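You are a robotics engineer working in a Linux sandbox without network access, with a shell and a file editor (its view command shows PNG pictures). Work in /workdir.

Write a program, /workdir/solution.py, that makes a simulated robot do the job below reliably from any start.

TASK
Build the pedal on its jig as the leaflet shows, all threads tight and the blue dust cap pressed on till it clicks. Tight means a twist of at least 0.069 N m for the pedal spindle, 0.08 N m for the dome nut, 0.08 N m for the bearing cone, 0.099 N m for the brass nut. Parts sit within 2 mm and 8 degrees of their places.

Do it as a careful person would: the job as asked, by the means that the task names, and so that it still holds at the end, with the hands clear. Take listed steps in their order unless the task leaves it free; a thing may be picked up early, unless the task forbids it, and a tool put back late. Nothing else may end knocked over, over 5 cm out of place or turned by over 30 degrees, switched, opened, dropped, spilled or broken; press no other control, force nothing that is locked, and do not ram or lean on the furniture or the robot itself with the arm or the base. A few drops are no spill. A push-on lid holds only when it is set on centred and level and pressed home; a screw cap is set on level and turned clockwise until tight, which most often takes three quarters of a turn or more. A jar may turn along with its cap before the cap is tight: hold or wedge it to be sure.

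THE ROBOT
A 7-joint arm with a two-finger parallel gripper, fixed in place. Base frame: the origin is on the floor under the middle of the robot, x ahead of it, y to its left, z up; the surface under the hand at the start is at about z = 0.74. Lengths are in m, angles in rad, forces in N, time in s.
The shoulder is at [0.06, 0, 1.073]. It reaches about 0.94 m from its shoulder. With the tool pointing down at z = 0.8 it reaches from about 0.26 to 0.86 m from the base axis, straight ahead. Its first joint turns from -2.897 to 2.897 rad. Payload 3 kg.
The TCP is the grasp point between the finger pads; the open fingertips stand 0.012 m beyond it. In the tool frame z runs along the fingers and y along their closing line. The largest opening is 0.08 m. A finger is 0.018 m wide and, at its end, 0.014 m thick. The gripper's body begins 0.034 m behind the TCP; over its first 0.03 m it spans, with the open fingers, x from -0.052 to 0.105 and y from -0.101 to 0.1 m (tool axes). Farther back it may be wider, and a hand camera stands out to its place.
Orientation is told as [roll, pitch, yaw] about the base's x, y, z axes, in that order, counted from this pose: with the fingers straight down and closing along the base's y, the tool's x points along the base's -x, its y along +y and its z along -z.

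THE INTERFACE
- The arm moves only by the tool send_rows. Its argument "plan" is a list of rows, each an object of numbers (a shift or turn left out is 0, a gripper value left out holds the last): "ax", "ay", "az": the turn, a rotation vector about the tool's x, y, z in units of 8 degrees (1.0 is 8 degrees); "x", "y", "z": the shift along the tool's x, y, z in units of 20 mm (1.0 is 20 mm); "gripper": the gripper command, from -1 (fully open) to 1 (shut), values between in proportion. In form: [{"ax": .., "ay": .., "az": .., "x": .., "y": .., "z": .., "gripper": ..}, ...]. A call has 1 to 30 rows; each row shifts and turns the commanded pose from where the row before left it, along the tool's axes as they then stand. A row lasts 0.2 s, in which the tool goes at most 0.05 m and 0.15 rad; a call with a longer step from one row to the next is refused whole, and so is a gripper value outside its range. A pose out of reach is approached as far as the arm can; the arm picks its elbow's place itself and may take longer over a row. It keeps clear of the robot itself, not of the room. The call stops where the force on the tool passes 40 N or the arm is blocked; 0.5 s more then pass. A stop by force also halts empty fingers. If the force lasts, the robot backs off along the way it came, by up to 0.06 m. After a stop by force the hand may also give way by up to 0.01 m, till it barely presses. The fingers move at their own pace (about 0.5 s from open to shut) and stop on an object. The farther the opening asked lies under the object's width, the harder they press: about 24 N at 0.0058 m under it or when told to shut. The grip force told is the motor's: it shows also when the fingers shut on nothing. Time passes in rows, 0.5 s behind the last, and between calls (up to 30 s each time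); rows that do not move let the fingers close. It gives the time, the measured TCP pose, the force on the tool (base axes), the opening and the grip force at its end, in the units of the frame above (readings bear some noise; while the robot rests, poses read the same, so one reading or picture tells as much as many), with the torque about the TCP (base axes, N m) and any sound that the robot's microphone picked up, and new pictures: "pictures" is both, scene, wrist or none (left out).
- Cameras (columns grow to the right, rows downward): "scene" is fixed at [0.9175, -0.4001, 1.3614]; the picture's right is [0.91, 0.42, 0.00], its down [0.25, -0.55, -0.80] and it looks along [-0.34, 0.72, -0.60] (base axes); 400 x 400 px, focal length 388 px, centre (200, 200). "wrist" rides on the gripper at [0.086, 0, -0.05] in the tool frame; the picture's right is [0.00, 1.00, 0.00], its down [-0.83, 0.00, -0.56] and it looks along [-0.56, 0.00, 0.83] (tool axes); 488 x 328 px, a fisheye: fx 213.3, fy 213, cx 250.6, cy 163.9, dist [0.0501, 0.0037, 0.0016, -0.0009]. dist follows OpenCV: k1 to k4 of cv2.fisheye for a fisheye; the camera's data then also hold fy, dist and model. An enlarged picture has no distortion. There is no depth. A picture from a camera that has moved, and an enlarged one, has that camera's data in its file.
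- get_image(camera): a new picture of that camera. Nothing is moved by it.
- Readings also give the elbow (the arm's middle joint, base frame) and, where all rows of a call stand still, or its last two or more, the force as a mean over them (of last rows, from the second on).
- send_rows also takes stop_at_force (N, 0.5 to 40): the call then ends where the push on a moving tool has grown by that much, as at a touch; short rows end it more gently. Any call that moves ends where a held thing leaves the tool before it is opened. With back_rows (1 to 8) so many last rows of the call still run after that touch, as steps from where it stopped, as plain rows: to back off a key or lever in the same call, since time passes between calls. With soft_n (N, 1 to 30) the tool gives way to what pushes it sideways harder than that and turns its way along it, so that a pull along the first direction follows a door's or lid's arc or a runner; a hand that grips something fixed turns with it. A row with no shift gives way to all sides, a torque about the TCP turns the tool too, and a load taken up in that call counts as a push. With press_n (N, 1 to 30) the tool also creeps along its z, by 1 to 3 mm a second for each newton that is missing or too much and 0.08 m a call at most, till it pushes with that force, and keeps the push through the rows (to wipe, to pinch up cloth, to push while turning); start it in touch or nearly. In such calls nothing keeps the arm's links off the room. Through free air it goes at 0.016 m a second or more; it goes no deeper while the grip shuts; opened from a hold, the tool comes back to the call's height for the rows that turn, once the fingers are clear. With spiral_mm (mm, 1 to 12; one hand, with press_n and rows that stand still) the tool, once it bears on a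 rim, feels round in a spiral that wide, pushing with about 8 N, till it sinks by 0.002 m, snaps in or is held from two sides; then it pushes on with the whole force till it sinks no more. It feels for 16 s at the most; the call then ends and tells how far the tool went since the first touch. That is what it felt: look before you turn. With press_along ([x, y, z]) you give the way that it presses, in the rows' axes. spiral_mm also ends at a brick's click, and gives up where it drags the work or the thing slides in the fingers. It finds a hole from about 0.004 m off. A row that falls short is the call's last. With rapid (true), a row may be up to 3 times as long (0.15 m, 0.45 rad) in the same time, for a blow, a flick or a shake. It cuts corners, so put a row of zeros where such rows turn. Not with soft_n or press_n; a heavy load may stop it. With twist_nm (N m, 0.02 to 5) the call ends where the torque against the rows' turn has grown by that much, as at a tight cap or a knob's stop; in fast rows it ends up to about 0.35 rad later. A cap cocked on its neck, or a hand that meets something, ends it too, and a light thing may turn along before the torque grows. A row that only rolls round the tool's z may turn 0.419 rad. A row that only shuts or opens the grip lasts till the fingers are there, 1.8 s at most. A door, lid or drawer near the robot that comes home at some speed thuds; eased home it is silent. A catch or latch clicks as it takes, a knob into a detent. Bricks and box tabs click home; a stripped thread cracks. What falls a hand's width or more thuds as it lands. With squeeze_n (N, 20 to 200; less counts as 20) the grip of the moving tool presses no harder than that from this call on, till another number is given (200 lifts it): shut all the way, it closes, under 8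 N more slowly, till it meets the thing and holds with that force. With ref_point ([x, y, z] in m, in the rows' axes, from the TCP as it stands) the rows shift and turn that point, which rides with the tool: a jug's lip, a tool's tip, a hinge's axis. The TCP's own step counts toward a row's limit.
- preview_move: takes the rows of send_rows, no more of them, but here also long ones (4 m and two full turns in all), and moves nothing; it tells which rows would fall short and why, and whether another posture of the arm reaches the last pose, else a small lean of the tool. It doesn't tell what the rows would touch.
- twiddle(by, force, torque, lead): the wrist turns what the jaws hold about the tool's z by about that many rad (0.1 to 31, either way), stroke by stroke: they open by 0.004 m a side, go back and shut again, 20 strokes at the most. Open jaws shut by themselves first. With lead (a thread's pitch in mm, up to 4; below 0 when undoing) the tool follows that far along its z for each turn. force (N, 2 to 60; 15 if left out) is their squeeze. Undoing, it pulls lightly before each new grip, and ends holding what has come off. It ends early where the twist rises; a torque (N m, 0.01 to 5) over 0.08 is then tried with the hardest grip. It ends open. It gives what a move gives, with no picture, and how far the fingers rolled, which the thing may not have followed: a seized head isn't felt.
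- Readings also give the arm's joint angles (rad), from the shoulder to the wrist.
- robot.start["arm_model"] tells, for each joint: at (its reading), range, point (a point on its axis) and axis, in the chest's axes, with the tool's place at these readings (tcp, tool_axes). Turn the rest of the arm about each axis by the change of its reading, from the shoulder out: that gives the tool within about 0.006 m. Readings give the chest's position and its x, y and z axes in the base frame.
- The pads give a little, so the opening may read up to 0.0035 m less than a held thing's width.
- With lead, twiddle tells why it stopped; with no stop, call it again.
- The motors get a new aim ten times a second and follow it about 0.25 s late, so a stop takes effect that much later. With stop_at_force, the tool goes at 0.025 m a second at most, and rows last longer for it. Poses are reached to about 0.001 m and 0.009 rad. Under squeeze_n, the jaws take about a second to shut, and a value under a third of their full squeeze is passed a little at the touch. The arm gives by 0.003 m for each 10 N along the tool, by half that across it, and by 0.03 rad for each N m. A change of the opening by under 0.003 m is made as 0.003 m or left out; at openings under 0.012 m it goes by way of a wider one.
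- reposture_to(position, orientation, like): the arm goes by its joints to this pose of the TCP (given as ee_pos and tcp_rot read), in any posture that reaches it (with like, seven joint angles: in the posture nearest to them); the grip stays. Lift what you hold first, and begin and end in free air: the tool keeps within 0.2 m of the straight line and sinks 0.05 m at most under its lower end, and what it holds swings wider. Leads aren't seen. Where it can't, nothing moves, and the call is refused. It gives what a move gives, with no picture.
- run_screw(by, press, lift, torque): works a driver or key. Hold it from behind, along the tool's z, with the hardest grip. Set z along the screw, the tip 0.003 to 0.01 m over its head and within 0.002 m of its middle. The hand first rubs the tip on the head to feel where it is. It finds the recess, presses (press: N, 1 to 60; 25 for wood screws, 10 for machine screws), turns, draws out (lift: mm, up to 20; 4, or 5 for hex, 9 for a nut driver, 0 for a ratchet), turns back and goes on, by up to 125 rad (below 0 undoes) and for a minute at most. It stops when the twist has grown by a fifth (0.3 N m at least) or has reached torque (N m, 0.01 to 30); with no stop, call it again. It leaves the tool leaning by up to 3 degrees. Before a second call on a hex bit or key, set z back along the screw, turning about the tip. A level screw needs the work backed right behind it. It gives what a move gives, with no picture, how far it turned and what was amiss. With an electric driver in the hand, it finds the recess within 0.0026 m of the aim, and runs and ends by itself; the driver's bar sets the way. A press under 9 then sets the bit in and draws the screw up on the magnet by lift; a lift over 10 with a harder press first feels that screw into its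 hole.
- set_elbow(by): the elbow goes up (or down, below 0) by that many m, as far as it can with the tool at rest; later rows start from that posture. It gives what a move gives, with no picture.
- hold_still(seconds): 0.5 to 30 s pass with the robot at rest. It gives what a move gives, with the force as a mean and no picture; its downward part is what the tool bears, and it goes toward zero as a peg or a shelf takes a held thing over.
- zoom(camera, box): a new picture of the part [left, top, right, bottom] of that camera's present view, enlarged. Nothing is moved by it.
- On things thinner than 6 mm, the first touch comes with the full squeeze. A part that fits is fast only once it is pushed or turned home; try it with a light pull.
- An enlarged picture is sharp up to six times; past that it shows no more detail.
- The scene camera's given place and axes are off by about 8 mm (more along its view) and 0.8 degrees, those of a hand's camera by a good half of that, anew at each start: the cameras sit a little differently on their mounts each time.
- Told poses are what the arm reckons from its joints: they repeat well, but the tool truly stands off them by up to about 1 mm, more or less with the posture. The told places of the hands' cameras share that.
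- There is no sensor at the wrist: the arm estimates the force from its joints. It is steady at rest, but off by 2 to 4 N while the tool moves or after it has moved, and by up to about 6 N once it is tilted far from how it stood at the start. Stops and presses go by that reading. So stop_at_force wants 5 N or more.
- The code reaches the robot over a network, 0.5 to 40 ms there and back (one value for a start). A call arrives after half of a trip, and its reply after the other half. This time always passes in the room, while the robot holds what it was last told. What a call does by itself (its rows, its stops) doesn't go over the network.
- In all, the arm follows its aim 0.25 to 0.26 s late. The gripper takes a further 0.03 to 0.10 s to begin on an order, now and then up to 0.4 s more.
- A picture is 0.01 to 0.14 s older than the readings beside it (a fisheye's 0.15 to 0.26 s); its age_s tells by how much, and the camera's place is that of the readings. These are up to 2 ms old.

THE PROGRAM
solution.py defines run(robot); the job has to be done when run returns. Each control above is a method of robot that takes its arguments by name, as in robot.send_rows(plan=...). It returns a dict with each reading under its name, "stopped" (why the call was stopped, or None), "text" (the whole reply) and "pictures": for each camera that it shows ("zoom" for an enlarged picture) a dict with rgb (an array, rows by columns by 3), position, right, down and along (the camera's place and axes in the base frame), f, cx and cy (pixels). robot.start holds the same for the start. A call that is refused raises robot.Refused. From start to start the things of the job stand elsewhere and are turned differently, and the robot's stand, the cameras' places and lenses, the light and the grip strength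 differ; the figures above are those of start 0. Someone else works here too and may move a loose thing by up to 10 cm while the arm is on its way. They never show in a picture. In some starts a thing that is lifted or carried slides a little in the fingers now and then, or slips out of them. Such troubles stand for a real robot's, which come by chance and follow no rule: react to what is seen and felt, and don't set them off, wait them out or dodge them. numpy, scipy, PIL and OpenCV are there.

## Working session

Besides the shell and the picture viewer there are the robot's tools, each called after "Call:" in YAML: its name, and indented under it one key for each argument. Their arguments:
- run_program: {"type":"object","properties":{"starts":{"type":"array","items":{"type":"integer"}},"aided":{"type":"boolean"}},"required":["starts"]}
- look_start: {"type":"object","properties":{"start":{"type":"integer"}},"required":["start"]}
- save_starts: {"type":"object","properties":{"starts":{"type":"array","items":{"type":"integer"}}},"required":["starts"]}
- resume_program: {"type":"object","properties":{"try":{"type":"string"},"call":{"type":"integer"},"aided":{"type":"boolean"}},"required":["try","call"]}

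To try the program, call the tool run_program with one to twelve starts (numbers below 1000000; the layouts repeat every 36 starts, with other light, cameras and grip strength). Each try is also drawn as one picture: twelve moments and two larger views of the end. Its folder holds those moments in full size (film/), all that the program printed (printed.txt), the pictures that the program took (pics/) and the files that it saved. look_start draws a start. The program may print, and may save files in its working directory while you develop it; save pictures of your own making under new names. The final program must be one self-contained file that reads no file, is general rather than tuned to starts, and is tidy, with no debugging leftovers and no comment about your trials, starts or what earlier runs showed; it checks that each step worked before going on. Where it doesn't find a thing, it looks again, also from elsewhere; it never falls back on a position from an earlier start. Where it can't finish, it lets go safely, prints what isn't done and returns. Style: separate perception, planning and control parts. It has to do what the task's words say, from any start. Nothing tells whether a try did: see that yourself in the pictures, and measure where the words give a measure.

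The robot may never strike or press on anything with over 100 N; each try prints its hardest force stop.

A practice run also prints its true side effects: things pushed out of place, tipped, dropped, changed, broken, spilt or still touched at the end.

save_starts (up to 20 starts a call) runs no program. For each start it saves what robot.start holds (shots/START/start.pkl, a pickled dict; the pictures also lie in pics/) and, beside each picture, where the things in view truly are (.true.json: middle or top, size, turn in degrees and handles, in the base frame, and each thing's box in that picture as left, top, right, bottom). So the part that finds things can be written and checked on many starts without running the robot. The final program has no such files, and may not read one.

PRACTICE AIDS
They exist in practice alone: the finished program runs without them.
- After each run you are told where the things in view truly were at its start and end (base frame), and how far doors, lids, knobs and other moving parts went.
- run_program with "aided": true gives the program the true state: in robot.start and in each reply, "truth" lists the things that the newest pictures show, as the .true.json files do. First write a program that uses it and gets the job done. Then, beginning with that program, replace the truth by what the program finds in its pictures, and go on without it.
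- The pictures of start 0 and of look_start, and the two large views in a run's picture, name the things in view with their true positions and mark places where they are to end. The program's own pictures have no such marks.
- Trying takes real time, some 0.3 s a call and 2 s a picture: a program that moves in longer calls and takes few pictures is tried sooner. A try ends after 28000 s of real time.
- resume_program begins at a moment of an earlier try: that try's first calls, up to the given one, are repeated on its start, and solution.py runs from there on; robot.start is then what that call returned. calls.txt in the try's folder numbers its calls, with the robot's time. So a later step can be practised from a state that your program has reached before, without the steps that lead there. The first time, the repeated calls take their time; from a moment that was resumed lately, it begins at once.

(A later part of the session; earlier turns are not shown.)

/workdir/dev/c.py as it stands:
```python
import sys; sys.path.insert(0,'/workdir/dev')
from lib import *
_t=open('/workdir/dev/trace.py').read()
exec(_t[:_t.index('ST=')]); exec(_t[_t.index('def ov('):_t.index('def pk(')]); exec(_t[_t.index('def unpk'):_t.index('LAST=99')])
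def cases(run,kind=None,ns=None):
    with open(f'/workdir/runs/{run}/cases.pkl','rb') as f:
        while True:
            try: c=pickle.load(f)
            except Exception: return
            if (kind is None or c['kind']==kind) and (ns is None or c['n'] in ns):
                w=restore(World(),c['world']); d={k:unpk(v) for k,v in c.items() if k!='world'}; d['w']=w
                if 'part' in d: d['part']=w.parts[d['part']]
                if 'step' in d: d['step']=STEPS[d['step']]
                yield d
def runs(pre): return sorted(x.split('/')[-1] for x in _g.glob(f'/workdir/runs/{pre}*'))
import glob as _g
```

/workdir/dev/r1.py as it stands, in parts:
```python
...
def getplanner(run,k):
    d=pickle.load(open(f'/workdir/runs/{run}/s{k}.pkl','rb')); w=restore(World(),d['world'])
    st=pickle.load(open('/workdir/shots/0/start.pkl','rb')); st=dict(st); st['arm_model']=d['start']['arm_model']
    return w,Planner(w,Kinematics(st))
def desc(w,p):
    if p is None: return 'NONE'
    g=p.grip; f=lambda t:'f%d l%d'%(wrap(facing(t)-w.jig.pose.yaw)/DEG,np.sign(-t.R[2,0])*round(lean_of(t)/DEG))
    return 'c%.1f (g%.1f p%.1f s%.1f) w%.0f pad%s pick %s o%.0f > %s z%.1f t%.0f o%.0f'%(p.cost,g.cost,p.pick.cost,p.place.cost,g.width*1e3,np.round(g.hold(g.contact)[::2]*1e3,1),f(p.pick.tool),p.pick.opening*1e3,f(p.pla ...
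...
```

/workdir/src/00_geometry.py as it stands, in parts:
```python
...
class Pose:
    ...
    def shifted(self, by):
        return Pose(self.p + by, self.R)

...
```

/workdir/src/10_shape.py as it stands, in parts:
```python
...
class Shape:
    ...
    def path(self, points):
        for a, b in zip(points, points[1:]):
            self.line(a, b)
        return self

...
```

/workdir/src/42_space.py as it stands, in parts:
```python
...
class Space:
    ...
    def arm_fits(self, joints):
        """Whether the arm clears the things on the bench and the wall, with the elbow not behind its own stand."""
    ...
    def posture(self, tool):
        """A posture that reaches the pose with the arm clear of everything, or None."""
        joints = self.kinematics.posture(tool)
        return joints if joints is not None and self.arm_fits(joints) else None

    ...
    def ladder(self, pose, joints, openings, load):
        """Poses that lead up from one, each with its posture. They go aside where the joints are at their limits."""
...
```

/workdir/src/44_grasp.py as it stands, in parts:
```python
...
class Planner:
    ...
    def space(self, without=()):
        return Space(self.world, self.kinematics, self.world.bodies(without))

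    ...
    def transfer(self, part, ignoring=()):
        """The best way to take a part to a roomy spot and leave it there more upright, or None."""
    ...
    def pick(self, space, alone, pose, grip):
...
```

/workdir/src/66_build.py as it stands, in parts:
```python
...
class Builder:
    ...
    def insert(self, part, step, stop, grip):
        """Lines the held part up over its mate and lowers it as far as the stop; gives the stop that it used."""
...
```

Call:
run_program:
  starts: [223,225,218,230,234,220,216,219,224,227,229,221]

```text
start 223: the program ran to its end; ended at 826 s after 417 calls; force stops 0; side effects: none; picture: runs/039_start223/film.png
truly, at the start (base frame, m): red seal ring middle [0.809, 0.336, 0.766], turned 180.0 degrees; ball cage middle [0.749, 0.336, 0.764], turned 180.0 degrees; ball cage middle [0.689, 0.337, 0.764], turned 180.0 degrees; rod plate middle [0.87, 0.178, 0.784], turned -55.0 degrees; pedal barrel middle [0.709, 0.161, 0.785], turned 180.0 degrees; rubber block middle [0.493, 0.371, 0.775], turned -127.0 degrees; amber reflector middle [0.416, 0.245, 0.779], turned -179.0 degrees; rubber block middle [0.382, -0.015, 0.775], turned -64.0 degrees; amber reflector middle [0.358, 0.244, 0.779], turned -179.0 degrees; cup plate middle [0.749, 0.284, 0.767], turned 180.0 degrees; pedal spindle middle [0.794, 0.16, 0.816], turned 180.0 degrees; dome nut middle [0.276, 0.224, 0.756], turned -61.0 degrees; bearing cone middle [0.415, 0.305, 0.766], turned -179.0 degrees; blue dust cap middle [0.554, 0.399, 0.754], turned -106.0 degrees; rubber parts board middle [0.357, 0.264, 0.753], turned -179.0 degrees
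truly, at the end (base frame, m): red seal ring middle [0.54, 0.245, 0.798], turned -151.0 degrees; ball cage middle [0.689, 0.337, 0.764], turned 180.0 degrees; rod plate middle [0.539, 0.245, 0.843], turned 0.0 degrees; pedal barrel middle [0.54, 0.245, 0.842], turned 120.0 degrees; rubber block middle [0.506, 0.244, 0.842], turned -180.0 degrees; amber reflector middle [0.416, 0.245, 0.779], turned -179.0 degrees; rubber block middle [0.382, -0.015, 0.775], turned -64.0 degrees; amber reflector middle [0.358, 0.244, 0.779], turned -179.0 degrees; cup plate middle [0.749, 0.284, 0.767], turned 180.0 degrees; cone washer middle [0.357, 0.304, 0.763], turned -179.0 degrees; pedal spindle middle [0.54, 0.245, 0.838], turned 176.0 degrees; dome nut middle [0.518, 0.25, 0.756], turned -70.0 degrees; dome nut middle [0.276, 0.224, 0.756], turned -61.0 degrees; bearing cone middle [0.415, 0.305, 0.766], turned -179.0 degrees; blue dust cap middle [0.554, 0.399, 0.754], turned -106.0 degrees; pedal leaflet middle [0.644, 0.004, 0.873], turned -180.0 degrees
Stopped: there is no way for the arm.
Not done: block, reflector, reflector, cup plate, dome nut, dome nut, cage, cone, washer, brass nut, cap.

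start 225: the program ran to its end; ended at 1685 s after 916 calls; force stops 0; side effects: none; picture: runs/039_start225/film.png
truly, at the start (base frame, m): red seal ring middle [0.286, 0.471, 0.766], turned -54.0 degrees; ball cage middle [0.321, 0.423, 0.764], turned -54.0 degrees; ball cage middle [0.357, 0.374, 0.764], turned -54.0 degrees; rod plate middle [0.411, 0.489, 0.8], turned -54.0 degrees; pedal barrel middle [0.487, 0.495, 0.785], turned -54.0 degrees; rubber block middle [0.476, 0.266, 0.775], turned -22.0 degrees; amber reflector middle [0.655, 0.248, 0.779], turned -47.0 degrees; rubber block middle [0.507, 0.14, 0.753], turned -49.0 degrees; amber reflector middle [0.694, 0.206, 0.779], turned -47.0 degrees; cup plate middle [0.363, 0.453, 0.767], turned -54.0 degrees; cone washer middle [0.651, 0.164, 0.763], turned -47.0 degrees; pedal spindle middle [0.436, 0.563, 0.816], turned -54.0 degrees; bearing cone middle [0.611, 0.206, 0.766], turned -47.0 degrees; brass nut middle [0.691, 0.122, 0.763], turned -47.0 degrees; blue dust cap middle [0.683, 0.026, 0.754], turned -147.0 degrees; steel parts board middle [0.397, 0.478, 0.754], turned -54.0 degrees
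truly, at the end (base frame, m): rod plate middle [0.577, 0.35, 0.843], turned -47.0 degrees; pedal barrel middle [0.576, 0.35, 0.842], turned -10.0 degrees; rubber block middle [0.554, 0.374, 0.842], turned 132.0 degrees; amber reflector middle [0.606, 0.319, 0.846], turned -45.0 degrees; rubber block middle [0.599, 0.326, 0.842], turned -45.0 degrees; cup plate middle [0.577, 0.35, 0.88], turned -48.0 degrees; dome nut middle [0.597, 0.328, 0.886], turned -124.0 degrees; dome nut middle [0.556, 0.372, 0.886], turned 50.0 degrees; blue dust cap middle [0.577, 0.35, 0.894], turned -116.0 degrees; rubber parts board middle [0.68, 0.192, 0.753], turned -47.0 degrees; steel parts board middle [0.397, 0.478, 0.754], turned -54.0 degrees; pedal leaflet middle [0.74, 0.586, 0.873], turned -40.0 degrees
The pedal is built.

start 218: the program ran to its end; ended at 2065 s after 1137 calls; force stops 0; side effects: none; picture: runs/039_start218/film.png
truly, at the start (base frame, m): red seal ring middle [0.385, 0.413, 0.766], turned -41.0 degrees; ball cage middle [0.43, 0.373, 0.764], turned -41.0 degrees; ball cage middle [0.474, 0.333, 0.764], turned -41.0 degrees; rod plate middle [0.441, 0.602, 0.783], turned 26.0 degrees; pedal barrel middle [0.576, 0.478, 0.785], turned -41.0 degrees; rubber block middle [0.706, 0.407, 0.775], turned -168.0 degrees; amber reflector middle [0.747, 0.224, 0.779], turned -42.0 degrees; rubber block middle [0.568, 0.177, 0.775], turned -71.0 degrees; amber reflector middle [0.79, 0.185, 0.779], turned -42.0 degrees; cup plate middle [0.464, 0.412, 0.767], turned -41.0 degrees; cone washer middle [0.749, 0.14, 0.763], turned -42.0 degrees; pedal spindle middle [0.512, 0.535, 0.816], turned -41.0 degrees; dome nut middle [0.532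, 0.301, 0.746], turned -54.0 degrees; dome nut middle [0.667, 0.332, 0.756], turned 179.0 degrees; bearing cone middle [0.707, 0.179, 0.766], turned -42.0 degrees; brass nut middle [0.792, 0.101, 0.763], turned -42.0 degrees
truly, at the end (base frame, m): rod plate middle [0.647, 0.35, 0.843], turned -47.0 degrees; pedal barrel middle [0.647, 0.35, 0.842], turned -4.0 degrees; rubber block middle [0.624, 0.374, 0.842], turned 133.0 degrees; amber reflector middle [0.677, 0.32, 0.846], turned -47.0 degrees; rubber block middle [0.67, 0.326, 0.842], turned -47.0 degrees; cup plate middle [0.647, 0.35, 0.88], turned -47.0 degrees; dome nut middle [0.668, 0.328, 0.886], turned -179.0 degrees; dome nut middle [0.626, 0.372, 0.886], turned -75.0 degrees; blue dust cap middle [0.647, 0.35, 0.894], turned 23.0 degrees; steel parts board middle [0.492, 0.443, 0.754], turned -41.0 degrees; pedal leaflet middle [0.756, 0.612, 0.873], turned -37.0 degrees; rubber parts board middle [0.776, 0.169, 0.753], turned -42.0 degrees
The pedal is built.

start 230: the program ran to its end; ended at 1695 s after 883 calls; force stops 0; side effects: none; picture: runs/039_start230/film.png
truly, at the start (base frame, m): red seal ring middle [0.378, 0.442, 0.766], turned -75.0 degrees; ball cage middle [0.394, 0.384, 0.764], turned -75.0 degrees; ball cage middle [0.409, 0.325, 0.764], turned -75.0 degrees; rod plate middle [0.516, 0.544, 0.783], turned -139.0 degrees; pedal barrel middle [0.574, 0.39, 0.785], turned -75.0 degrees; rubber block middle [0.692, 0.375, 0.775], turned -21.0 degrees; amber reflector middle [0.729, 0.197, 0.779], turned -45.0 degrees; rubber block middle [0.726, -0.061, 0.775], turned -59.0 degrees; amber reflector middle [0.77, 0.156, 0.779], turned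 -45.0 degrees; cup plate middle [0.444, 0.397, 0.767], turned -75.0 degrees; cone washer middle [0.728, 0.113, 0.763], turned -45.0 degrees; pedal spindle middle [0.552, 0.472, 0.816], turned -75.0 degrees; dome nut middle [0.918, 0.182, 0.746], turned -104.0 degrees; dome nut middle [0.746, 0.334, 0.746], turned -140.0 degrees; bearing cone middle [0.687, 0.154, 0.766], turned -45.0 degrees; brass nut middle [0.769, 0.072, 0.763], turned -45.0 degrees
truly, at the end (base frame, m): rod plate middle [0.647, 0.28, 0.843], turned 133.0 degrees; pedal barrel middle [0.647, 0.279, 0.842], turned -16.0 degrees; rubber block middle [0.624, 0.304, 0.842], turned 137.0 degrees; amber reflector middle [0.676, 0.249, 0.846], turned -46.0 degrees; rubber block middle [0.67, 0.256, 0.842], turned -46.0 degrees; cup plate middle [0.647, 0.28, 0.88], turned -47.0 degrees; dome nut middle [0.626, 0.301, 0.886], turned 43.0 degrees; dome nut middle [0.667, 0.258, 0.886], turned 62.0 degrees; blue dust cap middle [0.648, 0.28, 0.894], turned 88.0 degrees; rubber parts board middle [0.755, 0.143, 0.753], turned -45.0 degrees; pedal leaflet middle [0.814, 0.494, 0.873], turned -43.0 degrees; steel parts board middle [0.484, 0.408, 0.754], turned -75.0 degrees
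The pedal is built.

start 234: the program ran to its end; ended at 1583 s after 831 calls; force stops 0; side effects: none; picture: runs/039_start234/film.png
truly, at the start (base frame, m): red seal ring middle [0.5, 0.079, 0.766], turned -101.0 degrees; ball cage middle [0.488, 0.02, 0.764], turned -101.0 degrees; ball cage middle [0.477, -0.039, 0.764], turned -101.0 degrees; rod plate middle [0.727, -0.2, 0.783], turned -110.0 degrees; pedal barrel middle [0.654, -0.053, 0.785], turned -101.0 degrees; rubber block middle [0.502, -0.166, 0.775], turned 145.0 degrees; amber reflector middle [0.681, -0.332, 0.779], turned -94.0 degrees; rubber block middle [0.495, -0.475, 0.775], turned 102.0 degrees; amber reflector middle [0.677, -0.39, 0.779], turned -94.0 degrees; cup plate middle [0.54, 0.01, 0.767], turned -101.0 degrees; cone washer middle [0.617, -0.386, 0.763], turned -94.0 degrees; pedal spindle middle [0.67, 0.031, 0.816], turned -101.0 degrees; dome nut middle [0.51, -0.282, 0.746], turned -31.0 degrees; dome nut middle [0.673, -0.357, 0.756], turned -82.0 degrees; bearing cone middle [0.621, -0.328, 0.766], turned -94.0 degrees; brass nut middle [0.613, -0.444, 0.763], turned -94.0 degrees
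truly, at the end (base frame, m): rod plate middle [0.655, -0.21, 0.843], turned -92.0 degrees; pedal barrel middle [0.655, -0.21, 0.842], turned -57.0 degrees; rubber block middle [0.656, -0.176, 0.842], turned 85.0 degrees; amber reflector middle [0.655, -0.252, 0.846], turned -92.0 degrees; rubber block middle [0.655, -0.243, 0.842], turned -92.0 degrees; cup plate middle [0.655, -0.21, 0.88], turned -93.0 degrees; dome nut middle [0.654, -0.24, 0.886], turned -159.0 degrees; dome nut middle [0.656, -0.18, 0.886], turned 129.0 degrees; blue dust cap middle [0.655, -0.21, 0.894], turned 105.0 degrees; rubber parts board middle [0.657, -0.388, 0.753], turned -94.0 degrees; steel parts board middle [0.581, 0.002, 0.754], turned -101.0 degrees; pedal leaflet middle [0.944, -0.209, 0.873], turned -94.0 degrees
The pedal is built.

start 220: the program ran to its end; ended at 2047 s after 1165 calls; force stops 0; side effects: none; picture: runs/039_start220/film.png
truly, at the start (base frame, m): red seal ring middle [0.324, 0.487, 0.766], turned -54.0 degrees; ball cage middle [0.359, 0.438, 0.764], turned -54.0 degrees; ball cage middle [0.394, 0.39, 0.764], turned -54.0 degrees; rod plate middle [0.581, 0.458, 0.792], turned 132.0 degrees; pedal barrel middle [0.525, 0.509, 0.785], turned -54.0 degrees; rubber block middle [0.493, 0.249, 0.775], turned -96.0 degrees; amber reflector middle [0.693, 0.28, 0.779], turned -45.0 degrees; rubber block middle [0.573, 0.317, 0.775], turned -158.0 degrees; amber reflector middle [0.734, 0.239, 0.779], turned -45.0 degrees; cup plate middle [0.401, 0.469, 0.767], turned -54.0 degrees; cone washer middle [0.691, 0.196, 0.763], turned -45.0 degrees; pedal spindle middle [0.476, 0.578, 0.816], turned -54.0 degrees; dome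 nut middle [0.699, 0.427, 0.746], turned -173.0 degrees; bearing cone middle [0.65, 0.237, 0.766], turned -45.0 degrees; brass nut middle [0.732, 0.155, 0.763], turned -45.0 degrees; blue dust cap middle [0.647, 0.471, 0.754], turned -2.0 degrees
truly, at the end (base frame, m): rod plate middle [0.612, 0.386, 0.843], turned 133.0 degrees; pedal barrel middle [0.612, 0.385, 0.842], turned -14.0 degrees; rubber block middle [0.635, 0.362, 0.842], turned -47.0 degrees; amber reflector middle [0.641, 0.354, 0.846], turned -47.0 degrees; rubber block middle [0.589, 0.41, 0.842], turned 133.0 degrees; cup plate middle [0.612, 0.385, 0.88], turned -48.0 degrees; dome nut middle [0.632, 0.364, 0.886], turned -65.0 degrees; dome nut middle [0.591, 0.408, 0.886], turned -26.0 degrees; blue dust cap middle [0.612, 0.385, 0.894], turned -92.0 degrees; rubber parts board middle [0.719, 0.224, 0.753], turned -45.0 degrees; pedal leaflet middle [0.839, 0.523, 0.873], turned -43.0 degrees; steel parts board middle [0.435, 0.493, 0.754], turned -54.0 degrees
The pedal is built.

start 216: the program ran to its end; ended at 1849 s after 993 calls; force stops 0; side effects: none; picture: runs/039_start216/film.png
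truly, at the start (base frame, m): red seal ring middle [0.394, 0.386, 0.766], turned -51.0 degrees; ball cage middle [0.432, 0.339, 0.764], turned -51.0 degrees; ball cage middle [0.47, 0.292, 0.764], turned -51.0 degrees; rod plate middle [0.611, 0.206, 0.783], turned 101.0 degrees; pedal barrel middle [0.594, 0.418, 0.785], turned -51.0 degrees; rubber block middle [0.733, 0.054, 0.785], turned -12.0 degrees; amber reflector middle [0.759, 0.177, 0.779], turned -45.0 degrees; rubber block middle [0.68, 0.284, 0.785], turned 104.0 degrees; amber reflector middle [0.8, 0.136, 0.779], turned -45.0 degrees; cup plate middle [0.473, 0.372, 0.767], turned -51.0 degrees; cone washer middle [0.758, 0.093, 0.763], turned -45.0 degrees; pedal spindle middle [0.541, 0.484, 0.816], turned -51.0 degrees; dome nut middle [0.869, 0.043, 0.746], turned 23.0 degrees; bearing cone middle [0.717, 0.134, 0.766], turned -45.0 degrees; brass nut middle [0.799, 0.052, 0.763], turned -45.0 degrees; blue dust cap middle [0.737, 0.265, 0.754], turned 114.0 degrees
truly, at the end (base frame, m): rod plate middle [0.647, 0.28, 0.843], turned 133.0 degrees; pedal barrel middle [0.647, 0.279, 0.842], turned 7.0 degrees; rubber block middle [0.625, 0.304, 0.842], turned 133.0 degrees; amber reflector middle [0.676, 0.249, 0.846], turned -47.0 degrees; rubber block middle [0.67, 0.256, 0.842], turned -47.0 degrees; cup plate middle [0.647, 0.279, 0.88], turned -48.0 degrees; dome nut middle [0.668, 0.258, 0.886], turned -169.0 degrees; dome nut middle [0.627, 0.302, 0.886], turned 161.0 degrees; blue dust cap middle [0.647, 0.279, 0.894], turned 123.0 degrees; steel parts board middle [0.505, 0.398, 0.754], turned -51.0 degrees; rubber parts board middle [0.786, 0.122, 0.753], turned -45.0 degrees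; pedal leaflet middle [0.871, 0.457, 0.873], turned -35.0 degrees
The pedal is built.

start 219: the program ran to its end; ended at 1560 s after 823 calls; force stops 0; side effects: none; picture: runs/039_start219/film.png
truly, at the start (base frame, m): red seal ring middle [0.378, 0.577, 0.766], turned -53.0 degrees; ball cage middle [0.415, 0.529, 0.764], turned -53.0 degrees; ball cage middle [0.451, 0.481, 0.764], turned -53.0 degrees; rod plate middle [0.344, 0.672, 0.783], turned 28.0 degrees; pedal barrel middle [0.579, 0.604, 0.785], turned -53.0 degrees; rubber block middle [0.636, 0.351, 0.785], turned -121.0 degrees; amber reflector middle [0.738, 0.422, 0.779], turned -45.0 degrees; rubber block middle [0.724, 0.169, 0.775], turned -150.0 degrees; amber reflector middle [0.779, 0.381, 0.779], turned -45.0 degrees; cup plate middle [0.456, 0.56, 0.767], turned -53.0 degrees; cone washer middle [0.737, 0.338, 0.763], turned -45.0 degrees; pedal spindle middle [0.527, 0.671, 0.816], turned -53.0 degrees; dome nut middle [0.538, 0.337, 0.746], turned 136.0 degrees; bearing cone middle [0.695, 0.379, 0.766], turned -45.0 degrees; brass nut middle [0.778, 0.297, 0.763], turned -45.0 degrees; blue dust cap middle [0.719, 0.559, 0.754], turned 53.0 degrees
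truly, at the end (base frame, m): rod plate middle [0.647, 0.492, 0.843], turned -46.0 degrees; pedal barrel middle [0.647, 0.491, 0.842], turned -9.0 degrees; rubber block middle [0.67, 0.468, 0.842], turned -46.0 degrees; amber reflector middle [0.677, 0.461, 0.846], turned -46.0 degrees; rubber block middle [0.623, 0.515, 0.842], turned 137.0 degrees; cup plate middle [0.647, 0.491, 0.88], turned -47.0 degrees; dome nut middle [0.668, 0.47, 0.886], turned -59.0 degrees; dome nut middle [0.626, 0.513, 0.886], turned 47.0 degrees; blue dust cap middle [0.647, 0.491, 0.894], turned -10.0 degrees; rubber parts board middle [0.765, 0.367, 0.753], turned -45.0 degrees; steel parts board middle [0.489, 0.586, 0.754], turned -53.0 degrees; pedal leaflet middle [0.859, 0.684, 0.873], turned -31.0 degrees
The pedal is built.

start 224: the program ran to its end; ended at 2256 s after 1271 calls; force stops 0; side effects: none; picture: runs/039_start224/film.png
truly, at the start (base frame, m): red seal ring middle [0.411, 0.363, 0.766], turned -49.0 degrees; ball cage middle [0.45, 0.318, 0.764], turned -49.0 degrees; ball cage middle [0.489, 0.272, 0.764], turned -49.0 degrees; rod plate middle [0.607, 0.224, 0.75], turned 116.0 degrees; pedal barrel middle [0.609, 0.403, 0.785], turned -49.0 degrees; rubber block middle [0.644, 0.091, 0.775], turned 67.0 degrees; amber reflector middle [0.827, 0.175, 0.779], turned -43.0 degrees; rubber block middle [0.64, 0.174, 0.775], turned 63.0 degrees; amber reflector middle [0.87, 0.136, 0.779], turned -43.0 degrees; cup plate middle [0.489, 0.352, 0.767], turned -49.0 degrees; cone washer middle [0.829, 0.092, 0.763], turned -43.0 degrees; pedal spindle middle [0.554, 0.467, 0.816], turned -49.0 degrees; bearing cone middle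 [0.786, 0.132, 0.766], turned -43.0 degrees; brass nut middle [0.871, 0.053, 0.763], turned -43.0 degrees; blue dust cap middle [0.696, 0.16, 0.754], turned -90.0 degrees
truly, at the end (base frame, m): rod plate middle [0.718, 0.279, 0.843], turned 133.0 degrees; pedal barrel middle [0.718, 0.279, 0.842], turned -12.0 degrees; rubber block middle [0.741, 0.255, 0.842], turned -47.0 degrees; amber reflector middle [0.748, 0.249, 0.846], turned -47.0 degrees; rubber block middle [0.695, 0.303, 0.842], turned 134.0 degrees; cup plate middle [0.718, 0.279, 0.88], turned -48.0 degrees; dome nut middle [0.739, 0.257, 0.886], turned 6.0 degrees; dome nut middle [0.698, 0.301, 0.886], turned 138.0 degrees; blue dust cap middle [0.718, 0.279, 0.894], turned -103.0 degrees; rubber parts board middle [0.856, 0.121, 0.753], turned -43.0 degrees; pedal leaflet middle [0.886, 0.5, 0.873], turned -56.0 degrees; steel parts board middle [0.521, 0.379, 0.754], turned -49.0 degrees
The pedal is built.

start 227: the program ran to its end; ended at 1792 s after 946 calls; force stops 0; side effects: none; picture: runs/039_start227/film.png
truly, at the start (base frame, m): red seal ring middle [0.343, 0.413, 0.766], turned -45.0 degrees; ball cage middle [0.385, 0.37, 0.764], turned -45.0 degrees; ball cage middle [0.428, 0.328, 0.764], turned -45.0 degrees; rod plate middle [0.272, 0.395, 0.783], turned -38.0 degrees; pedal barrel middle [0.538, 0.467, 0.785], turned -45.0 degrees; rubber block middle [0.502, 0.232, 0.775], turned 88.0 degrees; amber reflector middle [0.701, 0.238, 0.779], turned -40.0 degrees; rubber block middle [0.692, -0.004, 0.775], turned 50.0 degrees; amber reflector middle [0.746, 0.201, 0.779], turned -40.0 degrees; cup plate middle [0.422, 0.407, 0.767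], turned -45.0 degrees; pedal spindle middle [0.478, 0.527, 0.816], turned -45.0 degrees; bearing cone middle [0.663, 0.192, 0.766], turned -40.0 degrees; blue dust cap middle [0.721, 0.332, 0.759], turned -13.0 degrees
truly, at the end (base frame, m): rod plate middle [0.612, 0.315, 0.843], turned -46.0 degrees; pedal barrel middle [0.612, 0.315, 0.842], turned 2.0 degrees; rubber block middle [0.635, 0.291, 0.842], turned -49.0 degrees; rubber block middle [0.589, 0.339, 0.842], turned 131.0 degrees; amber reflector middle [0.583, 0.346, 0.846], turned -49.0 degrees; cup plate middle [0.612, 0.315, 0.88], turned -47.0 degrees; dome nut middle [0.591, 0.336, 0.886], turned -77.0 degrees; dome nut middle [0.633, 0.294, 0.886], turned -58.0 degrees; blue dust cap middle [0.612, 0.315, 0.894], turned -50.0 degrees; rubber parts board middle [0.733, 0.186, 0.753], turned -40.0 degrees; steel parts board middle [0.452, 0.437, 0.754], turned -45.0 degrees; pedal leaflet middle [0.761, 0.56, 0.873], turned -40.0 degrees
The pedal is built.

start 229: the program ran to its end; ended at 1791 s after 992 calls; force stops 2, the hardest at 40 N; side effects: none; picture: runs/039_start229/film.png
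truly, at the start (base frame, m): red seal ring middle [0.3, 0.544, 0.766], turned -56.0 degrees; ball cage middle [0.367, 0.445, 0.764], turned -56.0 degrees; rod plate middle [0.433, 0.362, 0.783], turned 39.0 degrees; pedal barrel middle [0.501, 0.56, 0.785], turned -56.0 degrees; rubber block middle [0.679, 0.44, 0.753], turned 36.0 degrees; amber reflector middle [0.67, 0.323, 0.779], turned -48.0 degrees; rubber block middle [0.806, 0.289, 0.785], turned -53.0 degrees; amber reflector middle [0.709, 0.279, 0.779], turned -48.0 degrees; cup plate middle [0.376, 0.524, 0.767], turned -56.0 degrees; cone washer middle [0.664, 0.24, 0.763], turned -48.0 degrees; pedal spindle middle [0.453, 0.631, 0.816], turned -56.0 degrees; dome nut middle [0.48, 0.237, 0.746], turned -83.0 degrees; bearing cone middle [0.626, 0.283, 0.766], turned -48.0 degrees; brass nut middle [0.703, 0.196, 0.763], turned -48.0 degrees; blue dust cap middle [0.582, 0.462, 0.764], turned 84.0 degrees; folded yellow t-shirt middle [0.194, 0.753, 0.771], turned -44.0 degrees
truly, at the end (base frame, m): rod plate middle [0.577, 0.421, 0.843], turned -47.0 degrees; pedal barrel middle [0.576, 0.421, 0.842], turned -10.0 degrees; rubber block middle [0.599, 0.397, 0.842], turned -47.0 degrees; amber reflector middle [0.606, 0.39, 0.846], turned -47.0 degrees; rubber block middle [0.554, 0.445, 0.842], turned 134.0 degrees; cup plate middle [0.576, 0.421, 0.88], turned -47.0 degrees; dome nut middle [0.597, 0.399, 0.886], turned -4.0 degrees; dome nut middle [0.556, 0.443, 0.886], turned 111.0 degrees; blue dust cap middle [0.576, 0.421, 0.894], turned 95.0 degrees; pedal leaflet middle [0.754, 0.612, 0.873], turned -42.0 degrees; rubber parts board middle [0.698, 0.267, 0.753], turned -47.0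 degrees; steel parts board middle [0.411, 0.547, 0.754], turned -56.0 degrees
The pedal is built.

start 221: the program ran to its end; ended at 1924 s after 1015 calls; force stops 0; side effects: none; picture: runs/039_start221/film.png
truly, at the start (base frame, m): red seal ring middle [0.331, 0.496, 0.766], turned -48.0 degrees; ball cage middle [0.371, 0.451, 0.764], turned -48.0 degrees; ball cage middle [0.411, 0.407, 0.764], turned -48.0 degrees; rod plate middle [0.717, 0.524, 0.75], turned 116.0 degrees; pedal barrel middle [0.529, 0.539, 0.785], turned -48.0 degrees; rubber block middle [0.557, 0.358, 0.775], turned 3.0 degrees; amber reflector middle [0.737, 0.318, 0.779], turned -49.0 degrees; rubber block middle [0.626, 0.167, 0.753], turned 151.0 degrees; amber reflector middle [0.775, 0.274, 0.779], turned -49.0 degrees; cup plate middle [0.41, 0.486, 0.767], turned -48.0 degrees; pedal spindle middle [0.473, 0.602, 0.816], turned -48.0 degrees; bearing cone middle [0.692, 0.278, 0.766], turned -49.0 degrees; blue dust cap middle [0.614, 0.291, 0.755], turned -130.0 degrees
truly, at the end (base frame, m): rod plate middle [0.647, 0.421, 0.843], turned 133.0 degrees; pedal barrel middle [0.647, 0.421, 0.842], turned 10.0 degrees; rubber block middle [0.671, 0.397, 0.842], turned -46.0 degrees; rubber block middle [0.625, 0.445, 0.842], turned 133.0 degrees; amber reflector middle [0.618, 0.452, 0.846], turned -47.0 degrees; cup plate middle [0.648, 0.421, 0.88], turned -47.0 degrees; dome nut middle [0.627, 0.443, 0.886], turned 95.0 degrees; dome nut middle [0.668, 0.399, 0.886], turned -126.0 degrees; blue dust cap middle [0.648, 0.421, 0.894], turned -121.0 degrees; rubber parts board middle [0.76, 0.261, 0.753], turned -49.0 degrees; steel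 parts board middle [0.442, 0.514, 0.754], turned -48.0 degrees; pedal leaflet middle [0.882, 0.58, 0.873], turned -40.0 degrees
The pedal is built.
```

```bash
cd /workdir; grep -H "TROUBLE\|REFUSED\|leant\|thud\|40 N\|passed" runs/039*/log.txt | cut -c6-200; tail -45 runs/039_start223/log.txt | cut -c1-200
```

```text
039_start216/log.txt:1147 627   * send_rows z194.6 F [-1.6, 0.1, 0.6] o0.0 heard: thud | stopped in row 15: the held thing left the tool; the commanded pose is now the measured one
039_start216/log.txt:1147 627 TROUBLE the dome nut slipped out of the jaws o0.0 F18.3
039_start218/log.txt: 299 201 TROUBLE the dome nut was not found o79.6 F0.1
039_start218/log.txt:1366 772 TROUBLE the dome nut was not found o79.8 F0.0
039_start219/log.txt: 333 168 REFUSED reposture_to it found no way there; nothing moved
039_start220/log.txt: 207 137 TROUBLE the dome nut was not found o79.7 F0.0
039_start220/log.txt:1462 825   * send_rows z199.2 F [-0.6, -0.6, 0.9] o0.0 heard: thud | stopped in row 11: the held thing left the tool; the commanded pose is now the measured one
039_start220/log.txt:1462 825 TROUBLE the cage slipped out of the jaws o0.0 F3.6
039_start220/log.txt:1507 869 TROUBLE the cage was not found o79.9 F0.1
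039_start223/log.txt: 106  65 TROUBLE there is no way for the arm o79.7 F0.1
039_start223/log.txt: 122  70 TROUBLE there is no way for the arm o79.7 F0.0
039_start223/log.txt: 134  75 TROUBLE there is no way for the arm o79.7 F0.2
039_start223/log.txt: 146  80 TROUBLE there is no way for the arm o79.7 F0.1
039_start223/log.txt: 160  85 TROUBLE there is no way for the arm o79.7 F0.1
039_start223/log.txt: 174  90 TROUBLE there is no way for the arm o79.7 F0.1
039_start223/log.txt: 188  95 TROUBLE there is no way for the arm o79.7 F0.0
039_start223/log.txt: 200 100 TROUBLE there is no way for the arm o79.7 F0.0
039_start223/log.txt: 711 359 TROUBLE there is no way for the arm o80.0 F0.0
039_start223/log.txt: 726 367 TROUBLE there is no way for the arm o80.0 F0.1
039_start223/log.txt: 742 375 TROUBLE there is no way for the arm o80.0 F0.0
039_start223/log.txt: 758 383 TROUBLE there is no way for the arm o80.0 F0.0
039_start223/log.txt: 773 391 TROUBLE there is no way for the arm o80.0 F0.1
039_start223/log.txt: 789 399 TROUBLE there is no way for the arm o80.0 F0.1
039_start223/log.txt: 805 407 TROUBLE there is no way for the arm o80.0 F0.1
039_start223/log.txt: 821 415 TROUBLE there is no way for the arm o80.0 F0.1
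039_start224/log.txt: 156 106 TROUBLE the block slipped out of the jaws o0.0 F16.9
039_start224/log.txt:2033 1111 TROUBLE the cap does not go onto its place o30.0 F20.4
039_start224/log.txt:2111 1166   * send_rows z155.1 F [-2.4, 0.0, -3.0] o26.3 heard: thud | stopped in row 11: the held thing left the tool; the commanded pose is now the measured one
039_start224/log.txt:2111 1166 TROUBLE the cap slipped out of the jaws o26.3 F0.0
039_start225/log.txt:1583 837 TROUBLE the cap was not found o80.0 F0.1
039_start227/log.txt: 896 507 TROUBLE the dome nut has moved o21.0 F0.1
039_start227/log.txt: 913 517 TROUBLE the dome nut was not found o79.6 F0.0
039_start229/log.txt: 145  99 REFUSED reposture_to it found no way there; nothing moved
039_start229/log.txt: 303 181   * send_rows z141.9 F [-2.6, -2.1, 2.8] o10.6 stopped in row 1: the force on the tool passed its limit at 40 N (the readings are from after the stop); the c
039_start229/log.txt: 303 181 TROUBLE stopped in row 1: the force on the tool passed its limit at 40 N (the readings are from after the stop); the commanded pose is now the measured one o10.6 F21
039_start229/log.txt: 339 196   * send_rows z137.9 F [-0.6, 0.3, -0.4] o10.6 stopped in row 1: the force on the tool passed its limit at 40 N (the readings are from after the stop); the c
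039_start229/log.txt: 339 196 TROUBLE stopped in row 1: the force on the tool passed its limit at 40 N (the readings are from after the stop); the commanded pose is now the measured one o10.6 F20
039_start229/log.txt: 673 391 TROUBLE the block slipped out of the jaws o0.0 F16.2
 729 371  plan fitting block NONE 1.4s
 737 374  look #50 block s0.77 flat (159.8 257.4 -0.1 y116.5 t0.1) moved 0.1 1.2s
 737 374  plan transfer block c5.9 w29 pad[0 4] pick f-153 l35 o39 > f-130 l35 z0 o39 2.5s
 742 375 TROUBLE there is no way for the arm o80.0 F0.0
 743 376 == STEP 6 block real 1038 cpu 184
 745 379  look #51 block s0.77 flat (159.6 257.5 -0.1 y116.6 t0.1) moved 0.2 1.3s
 745 379  plan fitting block NONE 1.3s
 745 379  plan fitting block NONE 1.3s
 745 379  plan fitting block NONE 1.2s
 752 382  look #52 block s0.76 flat (159.7 257.4 -0.1 y116.6 t0.1) moved 0.1 1.4s
 752 382  plan transfer block c5.9 w29 pad[0 4] pick f-153 l35 o39 > f-130 l35 z0 o39 2.6s
 758 383 TROUBLE there is no way for the arm o80.0 F0.0
 759 384 == STEP 6 block real 1069 cpu 195
 761 387  look #53 block s0.75 flat (159.7 257.5 -0.0 y116.8 t0.0) moved 0.1 1.2s
 761 387  plan fitting block NONE 1.2s
 761 387  plan fitting block NONE 1.1s
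 761 387  plan fitting block NONE 1.1s
 768 390  look #54 block s0.77 flat (159.6 257.5 -0.0 y116.5 t0.1) moved 0.0 1.1s
 768 390  plan transfer block c5.9 w29 pad[0 4] pick f-153 l35 o39 > f-130 l35 z0 o39 2.5s
 773 391 TROUBLE there is no way for the arm o80.0 F0.1
 774 392 == STEP 6 block real 1092 cpu 205
 776 395  look #55 block s0.77 flat (159.7 257.5 -0.1 y116.6 t0.1) moved 0.1 1.3s
 776 395  plan fitting block NONE 1.2s
 776 395  plan fitting block NONE 0.9s
 776 395  plan fitting block NONE 1.0s
 783 398  look #56 block s0.76 flat (159.7 257.5 -0.1 y116.6 t0.1) moved 0.0 1.1s
 783 398  plan transfer block c5.9 w29 pad[0 4] pick f-153 l35 o39 > f-130 l35 z0 o39 3.0s
 789 399 TROUBLE there is no way for the arm o80.0 F0.1
 789 400 == STEP 6 block real 1120 cpu 215
 792 403  look #57 block s0.78 flat (159.6 257.5 -0.0 y116.5 t0.1) moved 0.1 1.0s
 792 403  plan fitting block NONE 1.0s
 792 403  plan fitting block NONE 1.2s
 792 403  plan fitting block NONE 1.4s
 799 406  look #58 block s0.76 flat (159.7 257.5 -0.0 y116.8 t0.0) moved 0.0 1.3s
 799 406  plan transfer block c5.9 w29 pad[0 4] pick f-153 l35 o39 > f-130 l35 z0 o39 2.7s
 805 407 TROUBLE there is no way for the arm o80.0 F0.1
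 805 408 == STEP 6 block real 1148 cpu 226
 808 411  look #59 block s0.77 flat (159.7 257.4 -0.0 y116.6 t0.1) moved 0.2 1.3s
 808 411  plan fitting block NONE 1.4s
 808 411  plan fitting block NONE 1.4s
 808 411  plan fitting block NONE 1.4s
 816 414  look #60 block s0.78 flat (159.7 257.4 -0.1 y116.5 t0.1) moved 0.0 1.2s
 816 414  plan transfer block c5.9 w29 pad[0 4] pick f-153 l35 o39 > f-130 l35 z0 o39 2.8s
 821 415 TROUBLE there is no way for the arm o80.0 F0.1
 825 417 END real 1179 cpu 237 rss 289
```

```bash
cd /workdir/dev; cat > /tmp/t.py <<'EOF'
import sys; sys.path.insert(0,'/workdir/dev')
from r1 import *
np.set_printoptions(precision=2,suppress=True,linewidth=200)
run='039_start223'
w,pl=getplanner(run,6); c=next(cases(run,ns=[60])); w=c['w']; pl.world=w; part=c['part']; part.pose=c['out']; K=pl.kinematics
p=pl.transfer(part); print(desc(w,p)); sp=pl.space(); a=c['views'][-1].tool; qa=K.posture(a); b=p.pick.tool.shifted(p.pick.rise*Z); qb=p.pick.joints
ops=np.linspace(.08,p.pick.opening,3)
print(qa,qb,a.p,b.p)
for P,q in ((a,qa),(b,qb)):
    L=sp.ladder(P,q,ops,None); print(len(L)); 
    for r in L[::3]: print(r[0].p,r[1],sp.arm_fits(r[1]))
EOF
python /tmp/t.py; sed -n '/== STEP 0/,/== STEP 1 /p' ../runs/039_start229/log.txt | cut -c1-170
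```

```text
c5.9 (g1.5 p2.7 s1.7) w29 pad[0. 4.] pick f-153 l35 o39 > f-130 l35 z0.3 t0 o39
[ 0.62 -0.33 -0.6   2.98 -0.41  0.48  1.8 ] [ 0.02 -0.04 -0.06  2.89  2.3   0.38 -2.76] [0.37 0.04 0.88] [ 0.38 -0.02  0.83]
17
[0.37 0.04 0.88] [ 0.62 -0.33 -0.6   2.98 -0.41  0.48  1.8 ] True
[0.39 0.04 0.94] [ 0.61 -0.51 -0.55  2.9  -0.4   0.73  1.81] True
[0.43 0.05 1.  ] [ 0.66 -0.5  -0.54  2.7  -0.32  0.9   1.77] True
[0.45 0.05 1.06] [ 0.67 -0.54 -0.51  2.57 -0.29  1.08  1.76] True
[0.46 0.05 1.12] [ 0.69 -0.54 -0.48  2.41 -0.26  1.23  1.75] True
[0.48 0.06 1.18] [ 0.71 -0.51 -0.47  2.24 -0.23  1.37  1.73] True
6
[ 0.38 -0.02  0.83] [ 0.02 -0.04 -0.06  2.89  2.3   0.38 -2.76] True
[ 0.38 -0.02  0.89] [ 0.17 -0.32 -0.13  2.98  1.96  0.22 -2.34] True
 222 141 == STEP 0 spindle real 454 cpu 72
 232 144  look #14 spindle s0.78 flat (-234.9 62.3 12.0 y-10.8 t0.2) moved 0.6 0.5s
 232 144  plan fitting spindle c1.0 w11 pad[0 4] pick f149 l0 o21 > f-124 l0 z41 o21 0.3s
 239 147  conf #15 s0.82 alone 0.75/314 flat (-235.4 62.2 12.2 y-120.0 t0.2) d [-0.2  0.2  0.2]
 241 149  align 2 [-0.2  0.1 -1.1] 0.5deg
 248 153  took o10.7/10.8 F21 off [-0.   0.  -0.2]
 256 159  hold #16 s0.71 d [ 0.23 -0.03  0.32] [-0.  0.  0.] o10.6
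 256 159  seat #17 s0.75 (-0.1 0.0 46.3 y-0.1 t0.0) was (0.0 -0.0 46.3 y0.0 t0.0)
 259 161  align 2 [-0.   0.1  0.1] 0.3deg
 261 162   * send_rows z142.3 F [-2.5, -0.6, 0.6] o10.6 stopped in row 6: TOUCH
 261 162  lower short 3.0 [-2.5, -0.6, 0.6] [ 0.68  0.58  0.    1.74  0.    0.82 -2.63]
 265 163  release (0.1 -0.2 41.3 y-144.9 t0.1)
 279 172  line #18 spindle s0.82 (-0.1 -0.0 41.1 y0.0 t0.1) exp 40.8 0.6s
 288 176  align 2 [ 0.3 -0.2 -1.4] 0.2deg
 303 181   * send_rows z141.9 F [-2.6, -2.1, 2.8] o10.6 stopped in row 1: the force on the tool passed its limit at 40 N (the readings are from after the stop); the c
 303 181 TROUBLE stopped in row 1: the force on the tool passed its limit at 40 N (the readings are from after the stop); the commanded pose is now the measured one o10.6
 304 182 == STEP 0 spindle real 525 cpu 77
 311 187  align 2 [-0.   0.1 -0. ] 0.2deg
 339 196   * send_rows z137.9 F [-0.6, 0.3, -0.4] o10.6 stopped in row 1: the force on the tool passed its limit at 40 N (the readings are from after the stop); the c
 339 196 TROUBLE stopped in row 1: the force on the tool passed its limit at 40 N (the readings are from after the stop); the commanded pose is now the measured one o10.6
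 340 197 == STEP 0 spindle real 558 cpu 77
 344 200  align 2 [ 0.1 -0.1  0.3] 0.2deg
 380 212  line #19 spindle s0.71 (-0.1 -0.1 34.1 y-0.0 t0.1) exp 37.5 0.3s
 391 214   * twiddle z133.7 F [-2.5, -0.7, -1.3] o18.8 fingers rolled: 0.017 | strokes: 2 | stopped: the twist at the wrist rose to the torque asked for
 402 221  line #20 spindle s0.77 (-0.1 -0.0 34.1 y0.0 t0.1) exp 34.4 0.7s
 402 221 == STEP 1 seal real 612 cpu 79
```

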